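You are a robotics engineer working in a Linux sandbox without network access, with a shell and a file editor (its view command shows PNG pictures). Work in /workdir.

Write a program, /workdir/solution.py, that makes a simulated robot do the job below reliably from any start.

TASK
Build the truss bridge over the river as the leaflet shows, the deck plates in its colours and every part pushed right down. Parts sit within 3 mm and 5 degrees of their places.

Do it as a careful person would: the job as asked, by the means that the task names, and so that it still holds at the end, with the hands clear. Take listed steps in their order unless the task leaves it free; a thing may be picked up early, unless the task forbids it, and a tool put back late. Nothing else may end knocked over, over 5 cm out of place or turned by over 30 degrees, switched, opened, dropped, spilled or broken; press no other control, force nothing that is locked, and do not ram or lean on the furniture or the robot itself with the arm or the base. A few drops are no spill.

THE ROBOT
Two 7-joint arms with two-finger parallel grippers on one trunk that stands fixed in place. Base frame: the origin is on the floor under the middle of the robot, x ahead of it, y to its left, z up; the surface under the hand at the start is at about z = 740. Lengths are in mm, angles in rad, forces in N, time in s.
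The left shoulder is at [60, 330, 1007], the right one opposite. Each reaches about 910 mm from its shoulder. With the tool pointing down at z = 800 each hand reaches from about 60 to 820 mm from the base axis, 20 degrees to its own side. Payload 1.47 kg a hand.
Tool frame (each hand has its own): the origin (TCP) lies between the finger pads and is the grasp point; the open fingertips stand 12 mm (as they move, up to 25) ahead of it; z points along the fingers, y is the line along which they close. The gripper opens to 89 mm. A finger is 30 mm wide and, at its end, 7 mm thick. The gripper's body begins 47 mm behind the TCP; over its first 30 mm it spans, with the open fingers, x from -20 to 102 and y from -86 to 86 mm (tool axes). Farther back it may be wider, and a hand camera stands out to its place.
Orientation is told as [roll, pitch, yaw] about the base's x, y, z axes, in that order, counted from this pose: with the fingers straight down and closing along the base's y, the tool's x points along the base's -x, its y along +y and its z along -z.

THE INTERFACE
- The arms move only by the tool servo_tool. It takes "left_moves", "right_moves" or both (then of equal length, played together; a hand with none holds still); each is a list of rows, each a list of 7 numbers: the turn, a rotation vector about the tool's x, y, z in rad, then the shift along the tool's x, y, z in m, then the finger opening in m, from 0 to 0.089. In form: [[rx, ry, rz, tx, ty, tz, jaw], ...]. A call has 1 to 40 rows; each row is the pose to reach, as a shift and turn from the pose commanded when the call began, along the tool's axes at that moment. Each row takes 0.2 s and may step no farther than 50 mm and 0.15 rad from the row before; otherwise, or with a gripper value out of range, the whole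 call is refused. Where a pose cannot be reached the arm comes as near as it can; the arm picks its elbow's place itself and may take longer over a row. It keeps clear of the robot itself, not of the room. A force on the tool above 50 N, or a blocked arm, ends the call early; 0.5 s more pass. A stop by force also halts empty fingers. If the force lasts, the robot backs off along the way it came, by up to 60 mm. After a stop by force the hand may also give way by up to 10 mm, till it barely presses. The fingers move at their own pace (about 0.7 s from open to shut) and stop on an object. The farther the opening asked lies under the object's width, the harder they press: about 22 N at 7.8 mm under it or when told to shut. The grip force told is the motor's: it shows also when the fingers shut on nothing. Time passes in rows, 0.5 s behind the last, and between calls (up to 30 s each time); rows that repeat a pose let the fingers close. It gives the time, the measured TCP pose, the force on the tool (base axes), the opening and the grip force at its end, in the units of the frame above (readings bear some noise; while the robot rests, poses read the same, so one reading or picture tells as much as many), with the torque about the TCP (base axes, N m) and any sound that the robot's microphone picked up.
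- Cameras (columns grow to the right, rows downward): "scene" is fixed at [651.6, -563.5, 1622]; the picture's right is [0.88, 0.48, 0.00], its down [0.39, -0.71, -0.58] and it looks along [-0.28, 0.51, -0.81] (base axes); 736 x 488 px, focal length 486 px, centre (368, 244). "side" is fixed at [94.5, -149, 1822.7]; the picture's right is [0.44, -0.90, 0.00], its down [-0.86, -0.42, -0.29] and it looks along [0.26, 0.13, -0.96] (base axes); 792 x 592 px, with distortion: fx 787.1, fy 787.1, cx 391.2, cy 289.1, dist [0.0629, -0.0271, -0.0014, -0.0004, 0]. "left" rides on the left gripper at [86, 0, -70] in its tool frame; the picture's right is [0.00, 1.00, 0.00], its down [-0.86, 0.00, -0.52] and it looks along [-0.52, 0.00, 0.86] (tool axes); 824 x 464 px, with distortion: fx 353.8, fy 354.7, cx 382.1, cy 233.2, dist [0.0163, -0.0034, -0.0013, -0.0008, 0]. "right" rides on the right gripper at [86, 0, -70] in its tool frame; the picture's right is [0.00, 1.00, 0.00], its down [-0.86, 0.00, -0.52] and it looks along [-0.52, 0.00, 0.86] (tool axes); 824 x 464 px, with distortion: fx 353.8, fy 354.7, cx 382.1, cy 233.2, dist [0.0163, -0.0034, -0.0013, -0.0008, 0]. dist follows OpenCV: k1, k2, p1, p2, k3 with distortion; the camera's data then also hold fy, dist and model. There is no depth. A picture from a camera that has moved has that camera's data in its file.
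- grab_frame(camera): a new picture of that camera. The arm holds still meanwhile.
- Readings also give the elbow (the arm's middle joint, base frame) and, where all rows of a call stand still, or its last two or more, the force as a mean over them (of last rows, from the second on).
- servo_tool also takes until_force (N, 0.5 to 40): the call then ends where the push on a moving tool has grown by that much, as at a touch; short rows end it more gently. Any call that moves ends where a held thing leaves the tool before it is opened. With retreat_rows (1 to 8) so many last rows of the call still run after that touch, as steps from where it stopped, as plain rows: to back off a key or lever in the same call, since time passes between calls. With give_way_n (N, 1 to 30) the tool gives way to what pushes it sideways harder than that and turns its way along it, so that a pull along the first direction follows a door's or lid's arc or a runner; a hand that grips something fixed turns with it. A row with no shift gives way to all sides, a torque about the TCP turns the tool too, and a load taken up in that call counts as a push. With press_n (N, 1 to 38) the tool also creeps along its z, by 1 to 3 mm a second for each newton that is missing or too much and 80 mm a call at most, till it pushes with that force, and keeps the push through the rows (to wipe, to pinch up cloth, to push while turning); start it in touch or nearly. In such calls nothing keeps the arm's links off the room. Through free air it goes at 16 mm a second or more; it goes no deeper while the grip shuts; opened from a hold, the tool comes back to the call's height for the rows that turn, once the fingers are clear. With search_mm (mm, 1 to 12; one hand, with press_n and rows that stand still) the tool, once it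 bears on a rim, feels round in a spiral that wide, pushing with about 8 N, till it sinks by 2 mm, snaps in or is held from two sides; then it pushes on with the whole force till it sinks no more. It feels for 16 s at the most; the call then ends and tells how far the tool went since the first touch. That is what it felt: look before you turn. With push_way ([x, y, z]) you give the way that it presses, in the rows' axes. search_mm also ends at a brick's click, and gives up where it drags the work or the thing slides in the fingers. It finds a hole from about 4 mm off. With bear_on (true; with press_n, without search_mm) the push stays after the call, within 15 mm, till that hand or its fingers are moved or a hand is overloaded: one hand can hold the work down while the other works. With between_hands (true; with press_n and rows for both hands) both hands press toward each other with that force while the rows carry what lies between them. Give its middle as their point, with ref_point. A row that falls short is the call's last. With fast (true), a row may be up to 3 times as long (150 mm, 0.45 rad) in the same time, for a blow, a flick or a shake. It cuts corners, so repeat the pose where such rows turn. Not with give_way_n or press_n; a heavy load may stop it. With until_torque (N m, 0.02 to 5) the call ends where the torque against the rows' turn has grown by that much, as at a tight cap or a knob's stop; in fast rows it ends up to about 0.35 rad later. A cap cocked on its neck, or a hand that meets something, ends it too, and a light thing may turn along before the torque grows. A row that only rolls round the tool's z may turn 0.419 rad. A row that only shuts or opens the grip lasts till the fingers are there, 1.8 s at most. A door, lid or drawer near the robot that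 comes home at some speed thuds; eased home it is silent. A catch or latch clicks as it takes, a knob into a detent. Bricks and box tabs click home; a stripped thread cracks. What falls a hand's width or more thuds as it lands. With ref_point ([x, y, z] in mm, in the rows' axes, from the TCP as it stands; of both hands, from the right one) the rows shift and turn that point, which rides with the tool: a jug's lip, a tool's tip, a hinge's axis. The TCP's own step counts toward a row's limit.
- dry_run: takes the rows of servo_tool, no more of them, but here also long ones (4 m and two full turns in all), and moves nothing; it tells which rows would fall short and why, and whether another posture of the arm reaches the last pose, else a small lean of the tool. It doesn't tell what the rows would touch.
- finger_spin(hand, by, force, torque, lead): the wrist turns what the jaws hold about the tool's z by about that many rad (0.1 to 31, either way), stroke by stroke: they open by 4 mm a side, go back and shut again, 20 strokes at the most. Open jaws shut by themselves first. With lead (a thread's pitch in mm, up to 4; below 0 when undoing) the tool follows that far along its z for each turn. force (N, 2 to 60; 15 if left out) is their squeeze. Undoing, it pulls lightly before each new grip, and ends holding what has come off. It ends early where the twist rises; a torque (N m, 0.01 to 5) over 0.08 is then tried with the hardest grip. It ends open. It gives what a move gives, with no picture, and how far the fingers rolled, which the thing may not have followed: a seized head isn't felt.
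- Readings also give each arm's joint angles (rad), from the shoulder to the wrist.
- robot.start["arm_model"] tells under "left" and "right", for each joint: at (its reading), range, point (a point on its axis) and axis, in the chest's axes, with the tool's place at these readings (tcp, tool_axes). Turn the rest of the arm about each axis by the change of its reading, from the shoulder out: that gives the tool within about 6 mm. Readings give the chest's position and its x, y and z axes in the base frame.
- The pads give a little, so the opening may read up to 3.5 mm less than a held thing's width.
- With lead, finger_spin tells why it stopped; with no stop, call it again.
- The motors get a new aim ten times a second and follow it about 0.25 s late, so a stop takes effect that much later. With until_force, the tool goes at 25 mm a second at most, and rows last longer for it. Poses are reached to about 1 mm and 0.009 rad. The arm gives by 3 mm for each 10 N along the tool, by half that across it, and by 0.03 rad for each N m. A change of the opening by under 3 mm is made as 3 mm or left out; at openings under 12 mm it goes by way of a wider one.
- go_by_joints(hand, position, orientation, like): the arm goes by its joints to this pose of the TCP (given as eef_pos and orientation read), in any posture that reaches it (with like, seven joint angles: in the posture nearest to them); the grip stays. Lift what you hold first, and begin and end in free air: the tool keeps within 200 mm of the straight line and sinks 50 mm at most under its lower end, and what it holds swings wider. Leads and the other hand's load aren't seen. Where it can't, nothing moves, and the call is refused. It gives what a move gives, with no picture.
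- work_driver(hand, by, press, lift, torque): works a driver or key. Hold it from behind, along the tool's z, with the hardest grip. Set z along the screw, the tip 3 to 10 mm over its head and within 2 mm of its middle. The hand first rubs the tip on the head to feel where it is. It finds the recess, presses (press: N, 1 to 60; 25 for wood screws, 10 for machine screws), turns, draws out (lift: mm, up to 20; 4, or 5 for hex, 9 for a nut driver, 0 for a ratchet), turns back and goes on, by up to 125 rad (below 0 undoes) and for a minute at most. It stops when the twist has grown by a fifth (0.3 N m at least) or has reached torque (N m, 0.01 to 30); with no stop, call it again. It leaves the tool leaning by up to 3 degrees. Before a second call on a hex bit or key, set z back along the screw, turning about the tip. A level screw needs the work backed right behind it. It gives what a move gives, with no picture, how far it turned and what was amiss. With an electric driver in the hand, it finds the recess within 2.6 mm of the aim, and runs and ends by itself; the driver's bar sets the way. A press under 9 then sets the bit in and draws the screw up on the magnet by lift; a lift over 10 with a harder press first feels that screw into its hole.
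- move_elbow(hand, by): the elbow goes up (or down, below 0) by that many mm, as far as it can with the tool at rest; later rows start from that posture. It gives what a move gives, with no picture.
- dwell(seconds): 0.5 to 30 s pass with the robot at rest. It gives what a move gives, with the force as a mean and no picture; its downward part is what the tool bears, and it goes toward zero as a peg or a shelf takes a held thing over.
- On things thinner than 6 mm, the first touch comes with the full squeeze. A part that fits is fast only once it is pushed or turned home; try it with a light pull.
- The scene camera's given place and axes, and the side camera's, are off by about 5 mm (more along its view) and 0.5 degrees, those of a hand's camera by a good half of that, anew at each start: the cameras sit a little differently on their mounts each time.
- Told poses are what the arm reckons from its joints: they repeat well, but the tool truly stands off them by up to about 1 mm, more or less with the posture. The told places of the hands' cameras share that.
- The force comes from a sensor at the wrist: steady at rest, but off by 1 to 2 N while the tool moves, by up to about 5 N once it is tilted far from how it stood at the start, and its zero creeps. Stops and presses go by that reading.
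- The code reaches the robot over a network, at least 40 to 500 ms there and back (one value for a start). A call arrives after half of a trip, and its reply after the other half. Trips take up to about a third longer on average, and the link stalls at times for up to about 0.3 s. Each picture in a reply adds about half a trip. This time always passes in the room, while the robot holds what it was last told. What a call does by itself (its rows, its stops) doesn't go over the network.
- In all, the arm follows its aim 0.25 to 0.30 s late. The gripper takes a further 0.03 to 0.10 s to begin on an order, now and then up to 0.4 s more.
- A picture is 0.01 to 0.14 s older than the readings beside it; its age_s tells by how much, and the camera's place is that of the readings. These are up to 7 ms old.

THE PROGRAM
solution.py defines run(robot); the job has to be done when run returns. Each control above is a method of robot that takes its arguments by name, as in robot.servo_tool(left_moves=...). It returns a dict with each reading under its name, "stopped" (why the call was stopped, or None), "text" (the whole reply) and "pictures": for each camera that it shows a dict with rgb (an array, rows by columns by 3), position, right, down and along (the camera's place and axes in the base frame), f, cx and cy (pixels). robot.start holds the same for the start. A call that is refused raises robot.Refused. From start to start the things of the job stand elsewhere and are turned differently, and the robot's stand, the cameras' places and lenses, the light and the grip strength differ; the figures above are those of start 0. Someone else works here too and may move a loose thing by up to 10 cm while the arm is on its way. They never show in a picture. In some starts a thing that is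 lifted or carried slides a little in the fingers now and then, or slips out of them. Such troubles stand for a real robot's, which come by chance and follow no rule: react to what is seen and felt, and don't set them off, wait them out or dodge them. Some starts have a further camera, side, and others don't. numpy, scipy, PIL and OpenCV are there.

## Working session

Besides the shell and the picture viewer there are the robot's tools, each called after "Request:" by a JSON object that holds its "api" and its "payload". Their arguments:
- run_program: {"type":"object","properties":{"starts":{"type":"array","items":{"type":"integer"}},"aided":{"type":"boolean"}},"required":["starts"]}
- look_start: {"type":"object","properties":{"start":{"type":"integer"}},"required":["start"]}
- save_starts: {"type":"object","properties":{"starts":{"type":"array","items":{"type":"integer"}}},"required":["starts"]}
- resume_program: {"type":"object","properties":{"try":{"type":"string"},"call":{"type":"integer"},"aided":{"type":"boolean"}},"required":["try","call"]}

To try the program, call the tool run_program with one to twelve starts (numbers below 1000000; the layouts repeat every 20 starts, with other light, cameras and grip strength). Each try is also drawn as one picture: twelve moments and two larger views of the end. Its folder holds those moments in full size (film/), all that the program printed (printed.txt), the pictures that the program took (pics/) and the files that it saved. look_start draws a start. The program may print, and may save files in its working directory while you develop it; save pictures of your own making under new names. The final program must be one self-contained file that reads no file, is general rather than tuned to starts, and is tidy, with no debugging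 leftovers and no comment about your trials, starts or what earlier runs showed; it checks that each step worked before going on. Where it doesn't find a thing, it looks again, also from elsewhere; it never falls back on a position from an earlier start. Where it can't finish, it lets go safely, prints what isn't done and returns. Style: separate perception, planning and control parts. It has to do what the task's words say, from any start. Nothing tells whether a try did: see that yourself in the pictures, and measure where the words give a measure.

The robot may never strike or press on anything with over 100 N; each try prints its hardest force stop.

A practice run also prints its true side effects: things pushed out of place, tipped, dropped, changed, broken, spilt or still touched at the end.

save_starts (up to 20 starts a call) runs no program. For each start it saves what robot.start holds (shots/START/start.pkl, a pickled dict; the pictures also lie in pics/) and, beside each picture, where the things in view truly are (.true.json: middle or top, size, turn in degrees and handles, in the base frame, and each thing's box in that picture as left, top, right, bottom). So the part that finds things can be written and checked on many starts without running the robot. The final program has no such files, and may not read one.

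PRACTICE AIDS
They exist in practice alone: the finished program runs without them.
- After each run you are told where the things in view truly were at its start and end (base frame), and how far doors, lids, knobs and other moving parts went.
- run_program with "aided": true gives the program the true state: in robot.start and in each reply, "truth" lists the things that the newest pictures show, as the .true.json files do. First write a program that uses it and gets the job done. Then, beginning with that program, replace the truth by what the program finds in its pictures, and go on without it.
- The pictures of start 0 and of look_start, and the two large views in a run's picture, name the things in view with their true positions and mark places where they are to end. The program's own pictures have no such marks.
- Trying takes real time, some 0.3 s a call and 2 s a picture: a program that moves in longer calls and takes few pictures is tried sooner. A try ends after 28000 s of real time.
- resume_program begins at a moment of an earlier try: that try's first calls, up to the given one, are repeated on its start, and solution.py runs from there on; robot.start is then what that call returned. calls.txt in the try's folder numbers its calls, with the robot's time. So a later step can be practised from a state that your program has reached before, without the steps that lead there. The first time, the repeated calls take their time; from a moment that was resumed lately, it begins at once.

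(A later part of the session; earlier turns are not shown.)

```bash
cd /workdir && cat mk.sh && ls dev v && wc -l dev/*.py && cat dev/z_dev.py
```

```text
#!/bin/bash
cd /workdir/dev
cat a_geom.py b_shape.py b_kit.py p_view.py q_find.py r_bench.py c_kin.py e_plan.py d_ctl.py g_build.py > ../solution.py
[ "$1" = dev ] && cat z_dev.py >> ../solution.py
cd ..; python -c "import solution" && wc -l solution.py
dev:
a_geom.py
b_kit.py
b_shape.py
c_kin.py
d_ctl.py
data.py
e1.py
e2.py
e3.py
e4.py
e5.py
e6.py
e7.py
e_plan.py
g_build.py
p_view.py
q_find.py
r_bench.py
tr.py
xlib.py
xlib2.py
z_dev.py

v:
a.png
b.png
c.png
c1.py
c2.py
c3.py
c4.py
c5.py
c6.py
c_base.png
c_girder.png
c_leaf.png
c_leaf2.png
c_leaf3.png
c_leaf4.png
c_pier.png
c_pier2.png
c_plate.png
c_tie.png
c_truss.png
c_truss2.png
c_truss3.png
cal006.pkl
colours.pkl
cr.py
drops.py
ed1.py
ed2.py
ed3.py
ed4.py
ed5.py
fin.py
fp0.pkl
fp1.pkl
j1.py
j2.py
j3.py
j4.py
k1.py
k1a.txt
k1b.txt
k2.py
k3.py
k4.py
k5.py
k6.py
k7.py
k8.py
k9.py
leaflets.pkl
lg.sh
m1.py
m2.py
m3.py
m4.py
m_left_0.png
m_left_12.png
m_left_16.png
m_left_4.png
m_left_8.png
m_right_0.png
m_right_12.png
m_right_16.png
m_right_4.png
m_right_8.png
m_scene_0.png
m_scene_12.png
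m_scene_16.png
m_scene_4.png
m_scene_8.png
m_side_0.png
m_side_12.png
m_side_16.png
m_side_4.png
m_side_8.png
o0.txt
o1.txt
o6.txt
ortho.py
res.py
s0_left.png
s0_right.png
s0_scene.png
s0_side.png
s1.py
s2.py
s3.py
s4.py
s6_left.png
s6_right.png
s6_scene.png
s6_side.png
sub.py
sweep.py
t1.py
t2.py
t2_0.pkl
t2_1.pkl
t3.py
t4.py
t5.py
t6.py
t7.py
t8.py
t8a.txt
t8b.py
t8b.txt
t9.py
x_few.py
x_swing.py
x_truss.py
    97 dev/a_geom.py
   118 dev/b_kit.py
   141 dev/b_shape.py
   119 dev/c_kin.py
   104 dev/d_ctl.py
    53 dev/data.py
    15 dev/e1.py
    49 dev/e2.py
    29 dev/e3.py
    32 dev/e4.py
    69 dev/e5.py
   102 dev/e6.py
    23 dev/e7.py
   430 dev/e_plan.py
   421 dev/g_build.py
   193 dev/p_view.py
   231 dev/q_find.py
   262 dev/r_bench.py
    45 dev/tr.py
    51 dev/xlib.py
    22 dev/xlib2.py
   107 dev/z_dev.py
  2713 total


# ---- development tracing (not part of the final program) ----
import pickle as _pk, time as _time, traceback as _tb, builtins as _bi
np.set_printoptions(precision=1, suppress=True, linewidth=200)
_out = None; _B = [None]; _last = {}; _calls = []; _states = []
def _log(*a):
    global _out
    if _out is None: _out = open(_OUT, 'w')
    _bi.print('%6.1f' % _last.get('t', 0), '#%d' % len(_calls), *a, file=_out, flush=True)
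def print(*a):
    _log('PRINT', *a); _bi.print('%.0f' % _last.get('t', 0), str(a[0])[:70])
_OUT = 'out.txt'
_DROPS = dict(pier=0.1, girder=0.2, plate=0.06, truss=0.3, tie=0.2)
_armed = []; _dropped = []; _rng = []
def _arm_drop(s, move):
    if not _rng: _rng.append(np.random.default_rng(int(1000 * abs(s.arms['left'].cast[0] + s.arms['right'].seat[0, 3])) % 99991))
    r, name = _rng[0], move.part.shape.name; _armed.clear()
    if r.random() < _DROPS.get(name, 0) and _dropped.count(name) < (2 if name in ('plate', 'tie') else 1): _armed.extend([0 if r.random() < 0.12 else 1, r.random(), name, move.width])
def _sabotage(k):
    if not _armed or not _B[0].held: return False
    key = [a for a in k if a.endswith('_moves')][0]; rows = k[key]
    if np.abs(np.array(rows)[:, :6]).max() < 1e-4: return False
    if _armed[0]: _armed[0] -= 1; return False
    cut = int(_armed[1] * len(rows)); wide = min(89, _armed[3] + 14) / 1000
    k[key] = rows[:cut] + [[*rows[min(cut + i, len(rows) - 1)][:6], wide] for i in (0, 1, 2)]
    k[key] = k[key][:40]; _log('DROP', _armed[2], cut, 'of', len(rows)); _dropped.append(_armed[2]); _armed.clear(); return True
class _Robot:
    def __init__(s, r): s.r = r; s.start = r.start; s.Refused = r.Refused
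    def __getattr__(s, n):
        def call(**k):
            dropping = n == 'servo_tool' and _sabotage(k)
            try:
                rep = getattr(s.r, n)(**k)
                if dropping: rep['stopped'] = 'INJECTED: the held thing left the tool; the commanded pose is now the measured one'
            except s.Refused as e:
                _calls.append((n, k, str(e))); _log('REFUSED', n, e); raise
            light = dict(rep); light['pictures'] = {c: {a: b for a, b in p.items() if a != 'rgb'} for c, p in (rep.get('pictures') or {}).items()}
            _calls.append((n, k, light)); _last.update(rep)
            if rep.get('stopped') and 'changed by as much' not in rep['stopped']: _log('   STOP', rep['stopped'][:150])
            for l in rep.get('text', '').split('\n'):
                if n != 'grab_frame' and l and not l.startswith(('left_', 'right_', 'chest', 't:', 'truth', 'stopped', 'stops so', 'left joints', 'right joints', 'head pan')): _log('   TXT', l[:170])
            return rep
        return call
_NAMES = {'base': 'river base', 'pier': 'bridge pier', 'girder': 'pegged girder', 'plate': 'deck plate', 'truss': 'side truss', 'tie': 'notched tie'}
def _centre(shape, frame):
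    c = shape.solids.corners().reshape(-1, 3); return apply(frame, (c.min(0) + c.max(0)) / 2)
def _err(part, frame=None):
    frame = part.frame if frame is None else frame
    T = [t for t in _last.get('truth') or [] if t['name'] == _NAMES[part.shape.name]]
    c = _centre(part.shape, frame); s = '%s %s at %s tilt %.1f' % (part.tint, part.shape.name, c, np.degrees(np.arccos(np.clip(frame[2, 2], -1, 1))))
    if T:
        t = min(T, key=lambda t: np.linalg.norm(t['centre'] - c)); s += ' | err %s truetilt %s' % (c - t['centre'], t['tilt'])
    return s
def _wrap(cls, name, after=None, before=None):
    old = getattr(cls, name)
    def new(self, *a, **k):
        if before: before(self, *a, **k)
        t0 = _time.process_time(); r = old(self, *a, **k); _last['cpu'] = _time.process_time() - t0
        if after: after(self, r, *a, **k)
        return r
    setattr(cls, name, new)
_cr = []
_credit = credit
def credit(*a, **k):
    c = _credit(*a, **k); _cr.append(c); return c
def _clear(*a, **k): _cr.clear()
def _best(): return '%.2f' % max(_cr, default=0)
def _snap(arm, view):
    b = _B[0]
    _states.append(dict(call=len(_calls), hand=arm.hand, seat=arm.seat, cast=arm.cast, tool=arm.pose, opening=arm.opening, site=b.bench and b.bench.site, leaflet=b.bench and (b.bench.leaflet.frames, b.bench.leaflet.halves),
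                        held=b.held and (b.bench.parts.index(b.held[0]), b.held[1]),
                        slots=[(k.name, f) for k, f in b.bench.slots.values()] if b.bench else [], parts=[(p.shape.name, p.tint, p.frame, p.seated) for p in (b.bench.parts if b.bench else [])]))
_wrap(Arm, 'look', _snap)
_wrap(Arm, 'raise_elbow', lambda s, r: np.abs(_last['j'] - s.joints).max() > 0.02 and _log('   elbow', np.round(_last['j'], 2).tolist(), np.round(s.joints, 2).tolist()), lambda s: _last.update(j=s.joints))
_wrap(Bench, 'confirm', lambda s, r, v, p, reach: _log('  confirm', r, _best(), _err(p)), _clear)
_wrap(Bench, 'follow', lambda s, r, v, p, *a: _log('  follow', r, _best(), _err(p)), _clear)
_wrap(Bench, 'follow_seated', lambda s, r, v, p, h: _log('   seated', _err(p)))
_wrap(Bench, 'candidates', lambda s, r, v, sh, t, th: _log('  candidates', sh.name, t, th is not None, '%.0fs' % _last['cpu'], [('%.2f' % c, p.frame[:3, 3].round().tolist()) for c, p in r[:6]]))
_wrap(Bench, 'update', lambda s, r, *a, **k: [_log('  known', _err(p)) for p in s.loose()])
_wrap(Builder, 'calibrate_camera', lambda s, r, arm, *a: _log('cal', arm.hand, r[:3, 3], arm.seat[:3, 3], (100 * arm.cast).round()))
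_wrap(Builder, 'read_leaflet', lambda s, r, v: _log('leaflet', r, s.bench.leaflet.frames[0, :3, 3]))
_wrap(Builder, 'lower', lambda s, r, t: _log('  lowered %.1f' % r, 'F', _last[s.arm.hand + '_wrist_force'], 'off', (s.arm.pose - t @ s.held[1])[:3, 3], np.degrees(rotvec(s.arm.pose[:3, :3] @ (t @ s.held[1])[:3, :3].T))))
_wrap(Arm, 'press', lambda s, r, f, p, **k: _log('  pressed', k, s.pose[:3, 3] - _last['p0'], 'F', _last[s.hand + '_wrist_force']), lambda s, *a, **k: _last.update(p0=s.pose[:3, 3]))
_wrap(Builder, 'centre', lambda s, r, pl: _log('  centred', _last['d0'], s.arm.pose[:3, 3] - _last['p1'], 'F', _last[s.arm.hand + '_wrist_force']), lambda s, pl: _last.update(p1=s.arm.pose[:3, 3], d0=(s.bench.site @ pl.nominal - s.arm.pose @ inverse(s.held[1]))[:3, 3]))
_wrap(Place, 'seats_well', lambda s, r, f, *a: _log('  seats', r, [(apply(f @ s.turned_like(f), q) - apply(s.goal(), q)).round(1).tolist() for _, q in s.seats]))
def _move(s, m, *a):
    _log(type(m).__name__, m.hand, _err(m.part), 'pick', m.pick[:3, 3], m.pick[:3, 2].round(2).tolist(), 'jaw %.0f' % m.jaw, getattr(m, 'place', None) and m.place.name)
_wrap(Builder, 'approach', None, _move)
_wrap(Builder, 'pick_up', lambda s, r, m: _log('  picked', s.arm.opening, _last[s.arm.hand + '_finger_force'], 'to', m.target[:3, 3]))
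_wrap(Builder, 'pick_up', None, _arm_drop)
_wrap(Builder, 'feel_height', lambda s, r, arm, site: _log('felt %.1f (seen %.1f)' % (r[2, 3], site[2, 3])))
_calibrate = calibrate
def calibrate(views, seat, frame):
    r = _calibrate(views, seat, frame); _log('support %.2f' % r[0]); return r
_wrap(Builder, '__init__', lambda s, r, robot: _B.__setitem__(0, s))
_run = run
def run(robot):
    t0 = _time.process_time()
    try: _run(_Robot(robot))
    except Exception:
        _log(_tb.format_exc()); _bi.print(_tb.format_exc()[-600:])
    finally:
        _log('cpu %.0f' % (_time.process_time() - t0))
        if _OUT == 'out.txt':
            start = dict(robot.start); start['pictures'] = {}
            _pk.dump((start, _calls, _states), open('trace.pkl', 'wb'))
```

```bash
cd /workdir && cat dev/g_build.py
```

```text
# ----------------------------------------------------------------------------
# Control: the job
# ----------------------------------------------------------------------------

class Builder:
    HOVER = 30.0
    ENTRY = 15.0
    MOST_MOVES = 90
    MOST_SETBACKS = 20
    MOST_SWEEPS = 3

    def __init__(self, robot):
        readings = dict(robot.start)
        self.arms = {hand: Arm(robot, hand, readings) for hand in HANDS}
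        self.arm = self.arms["left"]
        self.bench = self.planner = None
        self.steps, self.kit = [], []
        self.held = self.move = None
        self.doubt, self.sweeps, self.halts = None, 0, 0

    # Getting about

    def rest(self, arm, site):
        return pose((340, site[1, 3] / 2 + 420 * arm.side, 1000), tool_axes(arm.side * np.pi / 2))

    def steer(self, goal):
        """Takes the working hand and its load clear of everything to a pose; tells whether it arrived."""
        arm, load, carried = self.arm, gripper(max(self.arm.jaw, self.arm.opening)), ()
        if self.held:
            part, hold = self.held
            load, carried = load + part.shape.solids.moved(inverse(hold)), (part,)
        arm.raise_elbow()
        stops = self.planner.route(arm.hand, arm.aim, arm.joints, goal, load, self.bench.obstacles(*carried),
                                   50 if self.held and not self.missing() else 90)
        return stops is not None and arm.move(*stops)

    def untangle(self):
        """Takes the hand high up, where the arm can swing back into its upright posture."""
        arm = self.arm
        high = np.array([430, arm.side * np.clip(arm.side * arm.aim[1, 3], 50, 450), 1060])
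        self.steer(pose(high, arm.aim[:3, :3]))
        arm.swing(pose(high, tool_axes(arm.chain.bearing(high) + np.pi)))

    def travel(self, goal):
        def settled():
            return self.held or not self.arm.tangled

        if not (settled() and self.steer(goal) and settled()):
            self.untangle()
            if not self.steer(goal):
                raise Setback(f"The {self.arm.hand} hand did not get where it was to go.")

    def park(self):
        rest = self.rest(self.arm, self.bench.site)
        if gap(self.arm.aim, rest)[0] > 10:
            self.travel(rest)

    def work_with(self, hand):
        """Makes a hand the working one; the other waits out of its way."""
        if hand != self.arm.hand:
            self.park()
            self.arm = self.arms[hand]
        return self.arm

    # Looking over the workplace

    def find_site(self):
        for x, y, yaw in ((400, 250, 0.2), (330, 170, 0.6), (480, 200, 0.3), (400, 380, 0.1)):
            for arm in self.arms.values():
                arm.jaw = WIDEST
                arm.swing(pose((x, y * arm.side, 1060), tool_axes(yaw * arm.side, 0.45)))
            views = {hand: [arm.look()] for hand, arm in self.arms.items()}
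            site = find_base(views["left"] + views["right"])
            if site is not None:
                return site, views
        raise Setback("The river base was not found.")

    def feel_height(self, arm, site):
        """Touches the base with the shut fingers; gives its pose at the height that was felt."""
        reach, arm.jaw = finger_reach(0) + BASE.size[2] / 2, 0.0
        touch = pose(site[:3, 3] + reach * EZ, arm.aim[:3, :3])
        arm.move(shifted(touch, 70 * EZ))
        arm.move(shifted(touch, 12 * EZ), stride=5, until_force=5)
        arm.move(shifted(touch, -12 * EZ), stride=2, until_force=4)
        rise = arm.pose[2, 3] - touch[2, 3]
        arm.move(shifted(arm.aim, 40 * EZ))
        arm.jaw = WIDEST
        return shifted(site, rise * EZ) if abs(rise) < 10 else site

    def calibrate_camera(self, arm, site, views):
        """Learns from the base how a camera sits and tints; gives the base's pose as it sees it."""
        above, around = site[:3, 3] + 142 * EZ, []
        yaws = arm.chain.bearing(above) + arm.side * np.array([1, 3, 5, 7]) * np.pi / 4
        arm.swing(pose(above + 80 * EZ, tool_axes(yaws[0])))
        site = self.feel_height(arm, site)
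        for yaw in yaws:
            arm.move(pose(above, tool_axes(yaw)))
            around.append(arm.look())
        arm.move(shifted(arm.aim, 110 * EZ))
        worth, arm.seat, site = calibrate(around, arm.seat, site)
        if worth < 0.5:
            raise Setback(f"The {arm.hand} hand's camera does not see the base as expected.")
        for view in around + views:
            view.frame = view.tool @ arm.seat
        arm.cast = board_cast(around + views, site)
        for view in views:
            view.cast, view.masks = arm.cast, {}
        return site

    def survey_poses(self, arm, site):
        return [pose(site[:3, 3] + (x, y * arm.side, z), tool_axes(yaw * arm.side, pitch))
                for x, y, z, yaw, pitch in ((112, 288, 264, 0.4, 0.3), (70, 410, 285, np.pi / 2, 0.45))]

    def read_leaflet(self, views):
        """Finds the leaflet and gives the tints that it shows for the deck plates."""
        for y in (None, -100, -200, 0):
            if y is not None:
                arm = self.work_with("right")
                arm.swing(pose(self.bench.site[:3, 3] + (30, y, 280), tool_axes(-0.2, 0.2)))
                views = [arm.look()]
            plan = find_plan(views, self.bench.site)
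            tints = None if plan is None else read_plan(views, plan)
            if tints:
                self.bench.leaflet = Bench.LEAFLET.moved(plan @ inverse(PLAN_ON_LEAFLET))
                return tints
        raise Setback("The leaflet could not be read.")

    def prepare(self):
        site, views = self.find_site()
        self.arms["right"].swing(self.rest(self.arms["right"], site))
        sites = []
        for hand, arm in self.arms.items():
            sites.append(self.calibrate_camera(arm, site, views[hand]))
            for tool in self.survey_poses(arm, site):
                arm.swing(tool)
                views[hand].append(arm.look())
            arm.swing(self.rest(arm, site))
        site = pose(np.mean(sites, 0)[:3, 3], Rotation.from_matrix(np.array(sites)[:, :3, :3]).mean().as_matrix())
        self.bench = Bench(site)
        self.planner = Planner(self.bench, {hand: arm.chain for hand, arm in self.arms.items()})
        views = views["left"] + views["right"]
        self.steps = building_steps(Part(BASE, None, site), self.read_leaflet(views))
        order = (PLATE, TRUSS, GIRDER, PIER, TIE)
        self.kit = sorted(((place.shape, place.tint) for step in self.steps for place in step),
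                          key=lambda kind: order.index(kind[0]))
        self.bench.update(views, self.kit)

    def missing(self):
        return bool(self.bench.lacking(self.kit))

    def look_around(self, point, distance=280):
        """Pictures of a spot from several sides."""
        views = []
        for hand in self.planner.hands_for(point):
            for tool in self.planner.lookouts(hand, point, distance, 0.3 * self.sweeps)[:3 - len(views)]:
                self.work_with(hand).jaw = WIDEST
                try:
                    self.travel(tool)
                    views.append(self.arm.look())
                except Setback as setback:
                    print(setback)
        return views

    def take_stock(self, point):
        views = self.look_around(np.r_[point[:2], self.bench.table + 20])
        self.bench.update(views, self.kit)
        if views and self.missing():
            self.bench.update(views, self.kit, point)

    def search(self):
        """Looks again around the spot in doubt and, while parts are missing, everywhere."""
        if self.doubt is not None:
            self.take_stock(self.doubt)
        if self.missing() and self.sweeps < self.MOST_SWEEPS:
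            self.sweeps += 1
            for spot in apply(self.bench.site, [(0, 40, 0), (-300, 0, 0), (-380, 220, 0),
                                                (300, 0, 0), (380, 220, 0)]):
                if self.missing():
                    self.take_stock(spot)

    # Handling one part

    def approach(self, move):
        """Brings a hand before a part; tells whether the move is still good on a close look."""
        part = move.part
        self.work_with(move.hand).jaw = move.jaw
        self.travel(backed(move.pick, STANDOFF))
        self.doubt = part.frame[:3, 3]
        views = [self.arm.look()]
        if not self.bench.confirm(views, part, 16):
            self.bench.forget(part)
            raise Setback(f"The {part.shape.name} is no longer where it was.")
        self.bench.refresh(views, part)
        return self.planner.revise(move) and self.arm.move(backed(move.pick, 50))

    def holding(self):
        return self.held is not None and self.arm.opening > self.move.width / 2

    def regard(self):
        """Measures how the held part sits in the fingers; gives the picture."""
        if not self.holding():
            raise Setback("The part slipped out of the fingers.")
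        part, hold = self.held
        views, tool = [self.arm.look()], self.arm.pose
        part.frame = tool @ inverse(hold)
        self.bench.follow_in_hand(views, part, tool)
        self.held = part, inverse(part.frame) @ tool
        return views

    def pick_up(self, move):
        arm, part = self.arm, move.part
        arm.move(move.pick, stride=5, until_force=8)
        if gap(arm.pose, move.pick)[0] > 2.5:
            raise Setback(f"The fingers met something on their way to the {part.shape.name}.")
        arm.grip(move.width - 10)
        if not -5 < arm.opening - move.width < 2 or \
                not self.bench.follow_in_hand([arm.look()], part, arm.pose):
            arm.grip(move.jaw)
            raise Setback(f"The fingers did not close on the {part.shape.name}.")
        self.held, self.move, arm.jaw = (part, inverse(part.frame) @ arm.pose), move, 0.0
        if not arm.move(shifted(arm.aim, self.HOVER * EZ), stride=8):
            raise Setback(f"The {part.shape.name} did not come up freely.")

    def lower(self, target):
        """Lowers the held part until it bears; gives how far over the target it then is."""
        tool = target @ self.held[1]
        self.arm.move(shifted(tool, self.ENTRY * EZ), stride=5, until_force=6)
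        self.arm.move(shifted(tool, -5 * EZ), stride=2, until_force=6)
        return self.arm.pose[2, 3] - tool[2, 3]

    def let_go(self, opening):
        """Opens the fingers and backs off; gives pictures of the part from two places."""
        arm, (part, hold) = self.arm, self.held
        part.frame, self.held = arm.pose @ inverse(hold), None
        self.doubt = part.frame[:3, 3]
        arm.grip(opening)
        arm.move(backed(arm.aim, STANDOFF), stride=15)
        views, aside = [arm.look()], self.planner.aside(arm.hand, arm.aim, opening)
        if aside is not None and arm.move(aside):
            views.append(arm.look())
        return views

    def set_down(self, target, release):
        part, hold = self.held
        self.travel(shifted(target @ hold, self.HOVER * EZ))
        self.regard()
        self.lower(target)
        if not self.bench.confirm(self.let_go(release), part, 12):
            self.bench.parts.remove(part)
            raise Setback(f"The {part.shape.name} did not stay as it was set down.")

    def built_places(self):
        return [place for step in self.steps for place in step if place.part]

    def measure_supports(self, views, place):
        """Refits what a part is to sit on. Plates hide the girder, so it goes by all the parts."""
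        measured = self.built_places() if place.shape is PLATE else place.supports
        for other in measured:
            self.bench.follow_seated(views, other.part, other.nominal[2, 3])
        if place.shape is PLATE:
            girder = place.supports[0]
            drifts = {other: (other.part.frame - self.bench.site @ other.nominal)[:3, 3] for other in measured}
            along = self.bench.site[:3, 0]
            error = (np.median(list(drifts.values()), 0) - drifts[girder]) @ along
            girder.part.frame = shifted(girder.part.frame, error * along)

    def push_home(self, place):
        """One attempt at setting the held part in; tells whether it went right down."""
        arm, part = self.arm, self.held[0]
        self.measure_supports(self.regard(), place)
        target = place.goal() @ place.turned_like(part.frame)
        if self.lower(target) > 2.5:
            arm.press(9, [arm.aim] * 3, search_mm=3)
        self.centre(place)
        # The arm gives outward under load, so a slanted push is the one that acts straight down.
        arm.press(10, [arm.aim] * 3, slant=0.4)
        self.regard()
        # The camera sees a held truss only edge-on, which tells its height less exactly.
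        return place.seats_well(part.frame, 5 if part.shape is TRUSS else 2.8)

    def centre(self, place):
        """Shifts the held part, with those under it, to the middle of the play that their pegs leave."""
        drift = (self.bench.site @ place.nominal - self.arm.pose @ inverse(self.held[1]))[:3, 3]
        self.arm.move(shifted(self.arm.aim, np.clip(drift, -1.5, 1.5) * [1, 1, 0]))

    def build_in(self, move):
        part, place = move.part, move.place
        self.travel(shifted(move.target @ self.held[1], self.HOVER * EZ))
        for _ in range(3):
            if self.push_home(place):
                break
            self.arm.move(shifted(self.arm.aim, 10 * EZ), shifted(move.target @ self.held[1], self.HOVER * EZ),
                          stride=5)
        else:
            raise Setback(f"The {part.shape.name} would not go into its place.")
        views = self.let_go(move.release)
        if not self.bench.follow_released(views, part):
            self.bench.parts.remove(part)
            raise Setback(f"The {part.shape.name} did not stay in its place.")
        if not place.seats_well(part.frame):
            raise Setback(f"The {part.shape.name} does not sit right.")
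        part.frame = part.frame @ place.turned_like(part.frame)
        part.seated, place.part, self.sweeps = True, part, 0
        self.bench.follow_seated(views, part, place.nominal[2, 3])
        self.check_neighbours(views, place)

    def check_neighbours(self, views, place):
        """Makes sure that setting a part in has not lifted one of its kind out of its seat."""
        for other in self.built_places():
            if other is not place and other.shape is place.shape:
                part, before = other.part, other.part.frame
                seeing = self.bench.in_full_view(views, part)
                if seeing and self.bench.follow_released(seeing, part) and not other.seats_well(part.frame, 4.5):
                    part.seated, other.part = False, None
                    raise Setback(f"A {part.shape.name} has come out of its place.")
                part.frame = before

    def drag(self, move):
        arm = self.arm
        arm.move(shifted(move.pick, -4 * EZ), stride=4, until_force=4)
        if gap(arm.pose, move.pick)[0] > 5:
            raise Setback(f"The fingers did not come down on the {move.part.shape.name}.")
        arm.press(5, [shifted(arm.aim, share * move.shift) for share in np.linspace(0, 1, 20)])
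        move.part.frame = shifted(move.part.frame, move.shift)
        arm.move(backed(arm.aim, STANDOFF), stride=15)

    # The whole job

    def next_move(self, places):
        """The next move for one of some open places; the shortest way first."""
        self.bench.slots.update({place: (place.shape, place.goal()) for place in places})
        pairs = [(part, place) for place in places for part in self.bench.loose()
                 if (part.shape, part.tint) == (place.shape, place.tint)]
        for part, place in sorted(pairs, key=lambda pair: gap(pair[0].frame, pair[1].goal())[0]):
            move = self.planner.plan(part, place)
            if move:
                part.stuck, self.halts = False, 0
                return move
        for part, _ in pairs:
            part.stuck, self.doubt = True, part.frame[:3, 3]
        self.halts += 1
        raise Setback(f"No part can be brought to {places[0].name}.")

    def advance(self, places):
        """Makes the next move. Its pick counts as failed, and is shunned, unless it gets through."""
        self.doubt = None
        move = self.next_move(places)
        self.planner.failed.append(move.pick)
        if not self.approach(move):
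            return
        if isinstance(move, Drag):
            self.drag(move)
        elif move.place:
            self.pick_up(move)
            self.build_in(move)
        else:
            self.pick_up(move)
            self.set_down(move.target, move.release)
        self.planner.failed.pop()

    def empty_hand(self):
        """After a setback: puts back what the working hand still holds, and backs it off."""
        arm = self.arm
        if self.held:
            arm.grip(0)
        if self.holding():
            arm.move(shifted(arm.aim, 15 * EZ), stride=8)
            self.set_down(self.move.origin, self.move.jaw)
        elif self.held:
            self.bench.parts.remove(self.held[0])
            self.held, self.doubt = None, arm.pose[:3, 3]
        if gripper(arm.opening).moved(arm.pose).clearance(self.bench.obstacles()) < 12:
            arm.move(backed(arm.aim, 50), stride=15)

    def open_places(self):
        """The places of the first step that is not finished."""
        return next(filter(None, ([place for place in step if place.part is None]
                                  for step in self.steps)), [])

    def build(self):
        troubled, setbacks = self.missing(), 0
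        for _ in range(self.MOST_MOVES):
            try:
                if troubled:
                    self.empty_hand()
                    self.search()
                    troubled = False
                if not self.open_places():
                    return
                self.advance(self.open_places())
            except Setback as setback:
                print(setback)
                troubled, setbacks = True, setbacks + 1
                if setbacks == self.MOST_SETBACKS or self.halts > self.MOST_SWEEPS:
                    return

    def withdraw(self):
        """Sets down where it is whatever is still held, and takes the hand clear."""
        if self.holding():
            self.arm.move(shifted(self.arm.aim, (self.bench.table - self.arm.aim[2, 3]) * EZ),
                          stride=5, until_force=6)
            self.let_go(self.move.jaw)
        self.held = None
        self.park()


def run(robot):
    builder = Builder(robot)
    try:
        builder.prepare()
        builder.build()
        builder.withdraw()
    except Setback as setback:
        print(setback)
    undone = [place.name for step in builder.steps for place in step if place.part is None]
    if undone or not builder.steps:
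        print("Not done:", ", ".join(undone) or "the whole bridge")
    else:
        print("The bridge is built.")
```

```bash
cd /workdir && cat dev/a_geom.py dev/b_shape.py dev/b_kit.py
```

```text
import functools
import itertools
from collections import Counter

import cv2
import numpy as np
from scipy.spatial.transform import Rotation

HANDS = ("left", "right")
EX, EY, EZ = np.eye(3)
FINGERS_DOWN = np.diag([-1.0, 1.0, -1.0])


# ----------------------------------------------------------------------------
# Geometry. A pose is a 4 x 4 matrix; lengths are in mm.
# ----------------------------------------------------------------------------

def rot(vector):
    return cv2.Rodrigues(np.asarray(vector, float))[0]


def rotvec(matrix):
    return Rotation.from_matrix(matrix).as_rotvec()


def pose(position=(0, 0, 0), axes=None):
    result = np.eye(4)
    result[:3, 3] = position
    if axes is not None:
        result[:3, :3] = axes
    return result


def poses(positions, axes):
    result = np.tile(np.eye(4), (len(axes), 1, 1))
    result[:, :3, 3], result[:, :3, :3] = positions, axes
    return result


def inverse(frame):
    return pose(-frame[:3, :3].T @ frame[:3, 3], frame[:3, :3].T)


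def apply(frame, points):
    return np.asarray(points, float) @ frame[:3, :3].T + frame[:3, 3]


def shifted(frame, shift):
    return pose(frame[:3, 3] + shift, frame[:3, :3])


def nudged(frame, twist):
    """The frame after a shift (twist[:3]) and a turn (twist[3:]) in its own axes."""
    return frame @ pose(twist[:3], rot(twist[3:]))


def gap(first, second):
    """Distance and angle between two poses."""
    between = inverse(first) @ second
    return np.linalg.norm(between[:3, 3]), np.linalg.norm(rotvec(between[:3, :3]))


def unit(vectors):
    vectors = np.asarray(vectors, float)
    return vectors / np.maximum(np.linalg.norm(vectors, axis=-1, keepdims=True), 1e-12)


def wrap(angle):
    return (angle + np.pi) % (2 * np.pi) - np.pi


def align(start, end):
    """The smallest rotation that takes one direction to another."""
    axis = np.cross(start, end)
    return rot(unit(axis) * np.arctan2(np.linalg.norm(axis), np.dot(start, end)))


def grid(*steps):
    return np.array(list(itertools.product(*steps)), float)


def upper_face(frame):
    """Which of a frame's six axis directions points most nearly up."""
    heights = frame[2, :3]
    axis = np.argmax(np.abs(heights))
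    return np.sign(heights[axis]) * np.eye(3)[axis]


def tool_axes(yaw, pitch=0.0, roll=0.0):
    return rot(EZ * yaw) @ rot(EY * pitch) @ rot(EX * roll) @ FINGERS_DOWN


def yaw_and_lean(axes):
    """Splits tool axes into a yaw and a lean (a level rotation vector) applied after it."""
    lean = align(-EZ, axes[:, 2])
    level = lean.T @ axes @ FINGERS_DOWN
    return np.arctan2(level[1, 0], level[0, 0]), rotvec(lean)


class Solids:
    """A set of boxes, each given by a pose and half its size."""

    CORNERS = np.array(list(itertools.product((-1.0, 1.0), repeat=3)))

    def __init__(self, frames=(), halves=()):
        self.frames = np.reshape(frames, (-1, 4, 4))
        self.halves = np.reshape(halves, (-1, 3))

    @staticmethod
    def spanning(*spans):
        """Upright boxes, each given as (x0, x1, y0, y1, z0, z1)."""
        spans = np.reshape(spans, (-1, 3, 2)).astype(float)
        return Solids([pose(span.mean(1)) for span in spans], np.abs(np.diff(spans)) / 2)

    def __add__(self, other):
        return Solids(np.concatenate([self.frames, other.frames]),
                      np.concatenate([self.halves, other.halves]))

    def __getitem__(self, index):
        return Solids(self.frames[index], self.halves[index])

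    def moved(self, frame):
        return Solids(frame @ self.frames, self.halves)

    def grown(self, margin):
        return Solids(self.frames, self.halves + margin)

    def corners(self):
        local = self.CORNERS * self.halves[:, None]
        return local @ self.frames[:, :3, :3].transpose(0, 2, 1) + self.frames[:, None, :3, 3]

    def hide(self, points, eye):
        """Which of the points cannot be seen from the eye."""
        axes, centres = self.frames[:, :3, :3], self.frames[:, None, :3, 3]
        start = (points - centres) @ axes
        ray = (eye - centres) @ axes - start + 1e-9
        middle, width = -start / ray, np.abs(self.halves[:, None] / ray)
        enter, leave = (middle - width).max(2), (middle + width).min(2)
        return ((leave > np.maximum(enter, 0)) & (enter < 1)).any(0)

    def height(self, points):
        """The highest top of these upright boxes over each of the points."""
        local = (points - self.frames[:, None, :3, 3]) @ self.frames[:, :3, :2]
        over = (np.abs(local) < self.halves[:, None, :2]).all(2)
        return np.where(over, (self.frames[:, 2, 3] + self.halves[:, 2])[:, None], -np.inf).max(0)

    def clearance(self, other, enough=30.0):
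        """The narrowest gap to another set; below zero where the two overlap."""
        apart = other.frames[None, :, :3, 3] - self.frames[:, None, :3, 3]
        mine, theirs = (np.einsum("nij,nj->ni", np.abs(s.frames[:, :3, :3]), s.halves)
                        for s in (self, other))
        i, j = np.nonzero((np.abs(apart) - mine[:, None] - theirs[None]).max(2) < enough)
        if not len(i):
            return enough
        first = self.frames[i, :3, :3].transpose(0, 2, 1)
        second = other.frames[j, :3, :3].transpose(0, 2, 1)
        crossed = unit(np.cross(first[:, :, None], second[:, None]).reshape(-1, 9, 3))
        ways = np.concatenate([first, second, crossed], 1).transpose(0, 2, 1)
        gaps = (np.abs(apart[i, j, None] @ ways) - self.halves[i, None] @ np.abs(first @ ways)
                - other.halves[j, None] @ np.abs(second @ ways))[:, 0]
        gaps[np.linalg.norm(ways, axis=1) < 0.99] = -np.inf
        return min(enough, gaps.max(1).min())


class Shape:
    """A rigid thing: its solids and sample points on the edges that a camera sees."""

    def __init__(self, name, size, spacing):
        self.name, self.size, self.spacing = name, np.array(size, float), spacing
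        self.solids = Solids()
        self.samples = np.zeros((0, 4, 3))
        self.rounded = np.zeros(0, bool)

    def line(self, start, end, face, other_face, rounded=False):
        """An edge between two faces. A rounded one shows only in the outline."""
        count = max(1, round(np.linalg.norm(np.subtract(end, start)) / self.spacing))
        shares = (np.arange(count)[:, None] + 0.5) / count
        along = unit(np.subtract(end, start))
        rows = [(point, along, face, other_face) for point in start + shares * (end - start)]
        self.samples = np.concatenate([self.samples, rows])
        self.rounded = np.r_[self.rounded, [rounded] * count]

    def erase(self, point, radius):
        kept = np.linalg.norm(self.samples[:, 0] - point, axis=1) > radius
        self.samples, self.rounded = self.samples[kept], self.rounded[kept]

    def mark(self, corners, face):
        """A closed outline on a face, such as a rim or a painted border."""
        corners = np.array(corners, float)
        for start, end in zip(corners, np.roll(corners, -1, 0)):
            self.line(start, end, face, face)

    def box(self, centre, size, slope=0.0):
        frame, half = pose(centre, rot(-EY * slope)), np.array(size) / 2
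        self.solids += Solids(frame, half)
        for axis, first, second in itertools.product(range(3), (-1, 1), (-1, 1)):
            along, a, b = np.roll(np.eye(3), -axis, 0) * [[1], [first], [second]]
            start, end = apply(frame, [(a + b - along) * half, (a + b + along) * half])
            self.line(start, end, frame[:3, :3] @ a, frame[:3, :3] @ b)

    def slot(self, x, z, length, width):
        self.mark([(x + a * length / 2, b * width / 2, z)
                   for a, b in ((1, 1), (1, -1), (-1, -1), (-1, 1))], EZ)

    def hole(self, x, y, radius, thickness):
        for side in (-1, 1):
            self.mark([x, y, side * thickness / 2] + radius * spokes(12), side * EZ)

    def peg(self, foot, height, radius=2.5, taper=2.5):
        self.solids += Solids(pose(foot + EZ * height / 2), [0.7 * radius, 0.7 * radius, height / 2])
        rim = radius * spokes(12) + foot
        shoulder = rim + EZ * (height - taper)
        faces = unit(spokes(12) + np.roll(spokes(12), -1, 0))
        for k, face in enumerate(faces):
            self.line(rim[k], rim[(k + 1) % 12], face, face)
            self.line(rim[k], shoulder[k], face, faces[k - 1], rounded=True)
        self.mark(radius / 2 * spokes(8) + foot + EZ * height, EZ)

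    def edges(self, frame, eye, creases=True):
        """The edge points that face the eye, their directions and, in the outline, the way out."""
        eye = apply(inverse(frame), eye)
        points, along, face, other_face = self.samples.transpose(1, 0, 2)
        sight = unit(eye - points)
        facing = np.array([(sight * face).sum(1), (sight * other_face).sum(1)])
        outline = (facing.max(0) > 0) & (facing.min(0) <= 0)
        shown = np.where(self.rounded, outline, facing.max(0) > 0.02)
        if not creases:
            shown &= outline | (face == other_face).all(1)
        outward = face + other_face
        shown[shown] = ~self.solids.hide(points[shown] + 0.2 * outward[shown], eye)
        turn = frame[:3, :3].T
        return (apply(frame, points[shown]), along[shown] @ turn,
                (outward * outline[:, None])[shown] @ turn)


def spokes(count):
    angles = 2 * np.pi * np.arange(count) / count
    return np.c_[np.cos(angles), np.sin(angles), np.zeros(count)]


# ----------------------------------------------------------------------------
# The kit. A part's x runs along it, its y across it and its z up as it is built in.
# ----------------------------------------------------------------------------

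TABLE_HEIGHT = 740.0
BOARD_THICKNESS = 11.0
PIER_PLACES = (-105, 105)
PLATE_PLACES = (-110, -66, -22, 22, 66, 110)
TRUSS_PLACES = (-31, 31)
TIE_PLACES = (-75, 0, 75)
PLATE_TINTS = ("red", "yellow", "blue")
PLAN_SCALE = 0.578
PLAN_ON_LEAFLET = pose(axes=rot(EX * np.pi / 3)) @ pose((98, 48, 0))


def base_shape():
    shape = Shape("base", (320, 110, 14), 5.0)
    shape.solids = Solids(pose(), shape.size / 2)
    shape.slot(0, 7, 320, 110)
    for x in (-80, 80):
        shape.line(np.array([x, -55, 7]), np.array([x, 55, 7]), EZ, EZ)
    for x in PIER_PLACES:
        shape.slot(x, 7, 16, 52)
    return shape


def pier_shape():
    shape = Shape("pier", (88, 32, 40), 2.0)
    shape.box((0, 0, 0), shape.size)
    shape.box((0, 0, -24.5), (50, 14, 9))
    shape.peg(20 * EZ, 9, 3.0)
    for x in TRUSS_PLACES:
        shape.slot(x, 20, 9, 23)
    return shape


def girder_shape():
    shape = Shape("girder", (270, 46, 10), 4.0)
    shape.box((0, 0, 0), shape.size)
    for x in PIER_PLACES:
        shape.hole(x, 0, 3.2, 10)
    for x, y in itertools.product(PLATE_PLACES, (-14, 14)):
        shape.peg(np.array([x, y, 5]), 8)
    return shape


def plate_shape():
    shape = Shape("plate", (42, 50, 10), 1.5)
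    shape.box((0, 0, 0), shape.size)
    for y in (-14, 14):
        shape.hole(0, y, 2.9, 10)
    return shape


def truss_shape():
    shape = Shape("truss", (270, 6, 75), 2.5)
    for k in range(8):
        shape.box((32 * (k - 3.5), 0, 0), (71, 2, 9), (-1) ** k * np.arctan2(56, 32))
    shape.box((0, 0, -33), (270, 6, 9))
    shape.box((0, 0, 33), (200, 6, 9))
    for x in PIER_PLACES:
        shape.box((x, 0, -43.5), (20, 6, 12))
    for x, side in itertools.product(TIE_PLACES, (-1, 1)):
        shape.box((x + 10.1 * side, 0, 40), (4.6, 6, 5))
        shape.erase((x + 7.8 * side, 0, 37.5), 3.5)
        shape.line(np.array([x + 6.4 * side, -3, 40.5]), np.array([x + 6.4 * side, 3, 40.5]), EZ, -side * EX)
    return shape


def tie_shape():
    shape = Shape("tie", (88, 12, 16), 1.5)
    shape.box((0, 0, 0), shape.size)
    for x, side in itertools.product(TRUSS_PLACES, (-1, 1)):
        shape.erase((x, 6 * side, -8), 4.4)
        corners = [np.array([x + a, 6 * side, z]) for a, z in ((-4, -8), (-3.5, -2), (3.5, -2), (4, -8))]
        for start, end in zip(corners, corners[1:]):
            shape.line(start, end, side * EY, side * EY)
        shape.line(np.array([x + 4.5 * side, -5, -8]), np.array([x + 4.5 * side, 5, -8]), -EZ, -EZ)
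    return shape


def plan_shape():
    """The leaflet's drawing of the bridge from above."""
    shape = Shape("plan", PLAN_SCALE * BASE.size * [1, 1, 0.01], 3.0)
    shape.box((0, 0, 0), shape.size)
    return shape


BASE, PIER, GIRDER = base_shape(), pier_shape(), girder_shape()
PLATE, TRUSS, TIE, PLAN = plate_shape(), truss_shape(), tie_shape(), plan_shape()

WIDEST = 89.0
CAMERA_SEAT = np.array([86.0, 0.0, -70.0])
CAMERA_SIGHT = unit([-0.52, 0.0, 0.86])


def finger_reach(opening):
    """How far the fingertips stand ahead of the TCP; they swing on 55 mm links."""
    return np.sqrt(55 ** 2 - (opening / 2 - 9) ** 2) - 30


def fingers(opening):
    tip, spans = finger_reach(opening), []
    for side, (half, inner, outer, front, back) in itertools.product((-1, 1), (
            (15, 0, 7, 0, 40), (16, 0, 17, 5.5, 45), (19, 3, 25, 41, 56), (19, 8, 33, 48, 72))):
        spans.append((-half, half, side * (opening / 2 + inner), side * (opening / 2 + outer),
                      tip - back, tip - front))
    return Solids.spanning(*spans)


def gripper(opening):
    """The fingers with their links, the camera, the gripper's body and the wrist."""
    tip, half = finger_reach(opening), min(86, 58 + 0.37 * opening)
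    return fingers(opening) + Solids.spanning(
        (-20, 20, 10 - half, half - 10, -77, tip - 55), (-20, 20, -half, half, -85, tip - 61),
        (20, 104, -45, 45, -110, -47), (-45, 45, -55, 55, -160, -70), (-55, 55, -55, 55, -290, -160))
```

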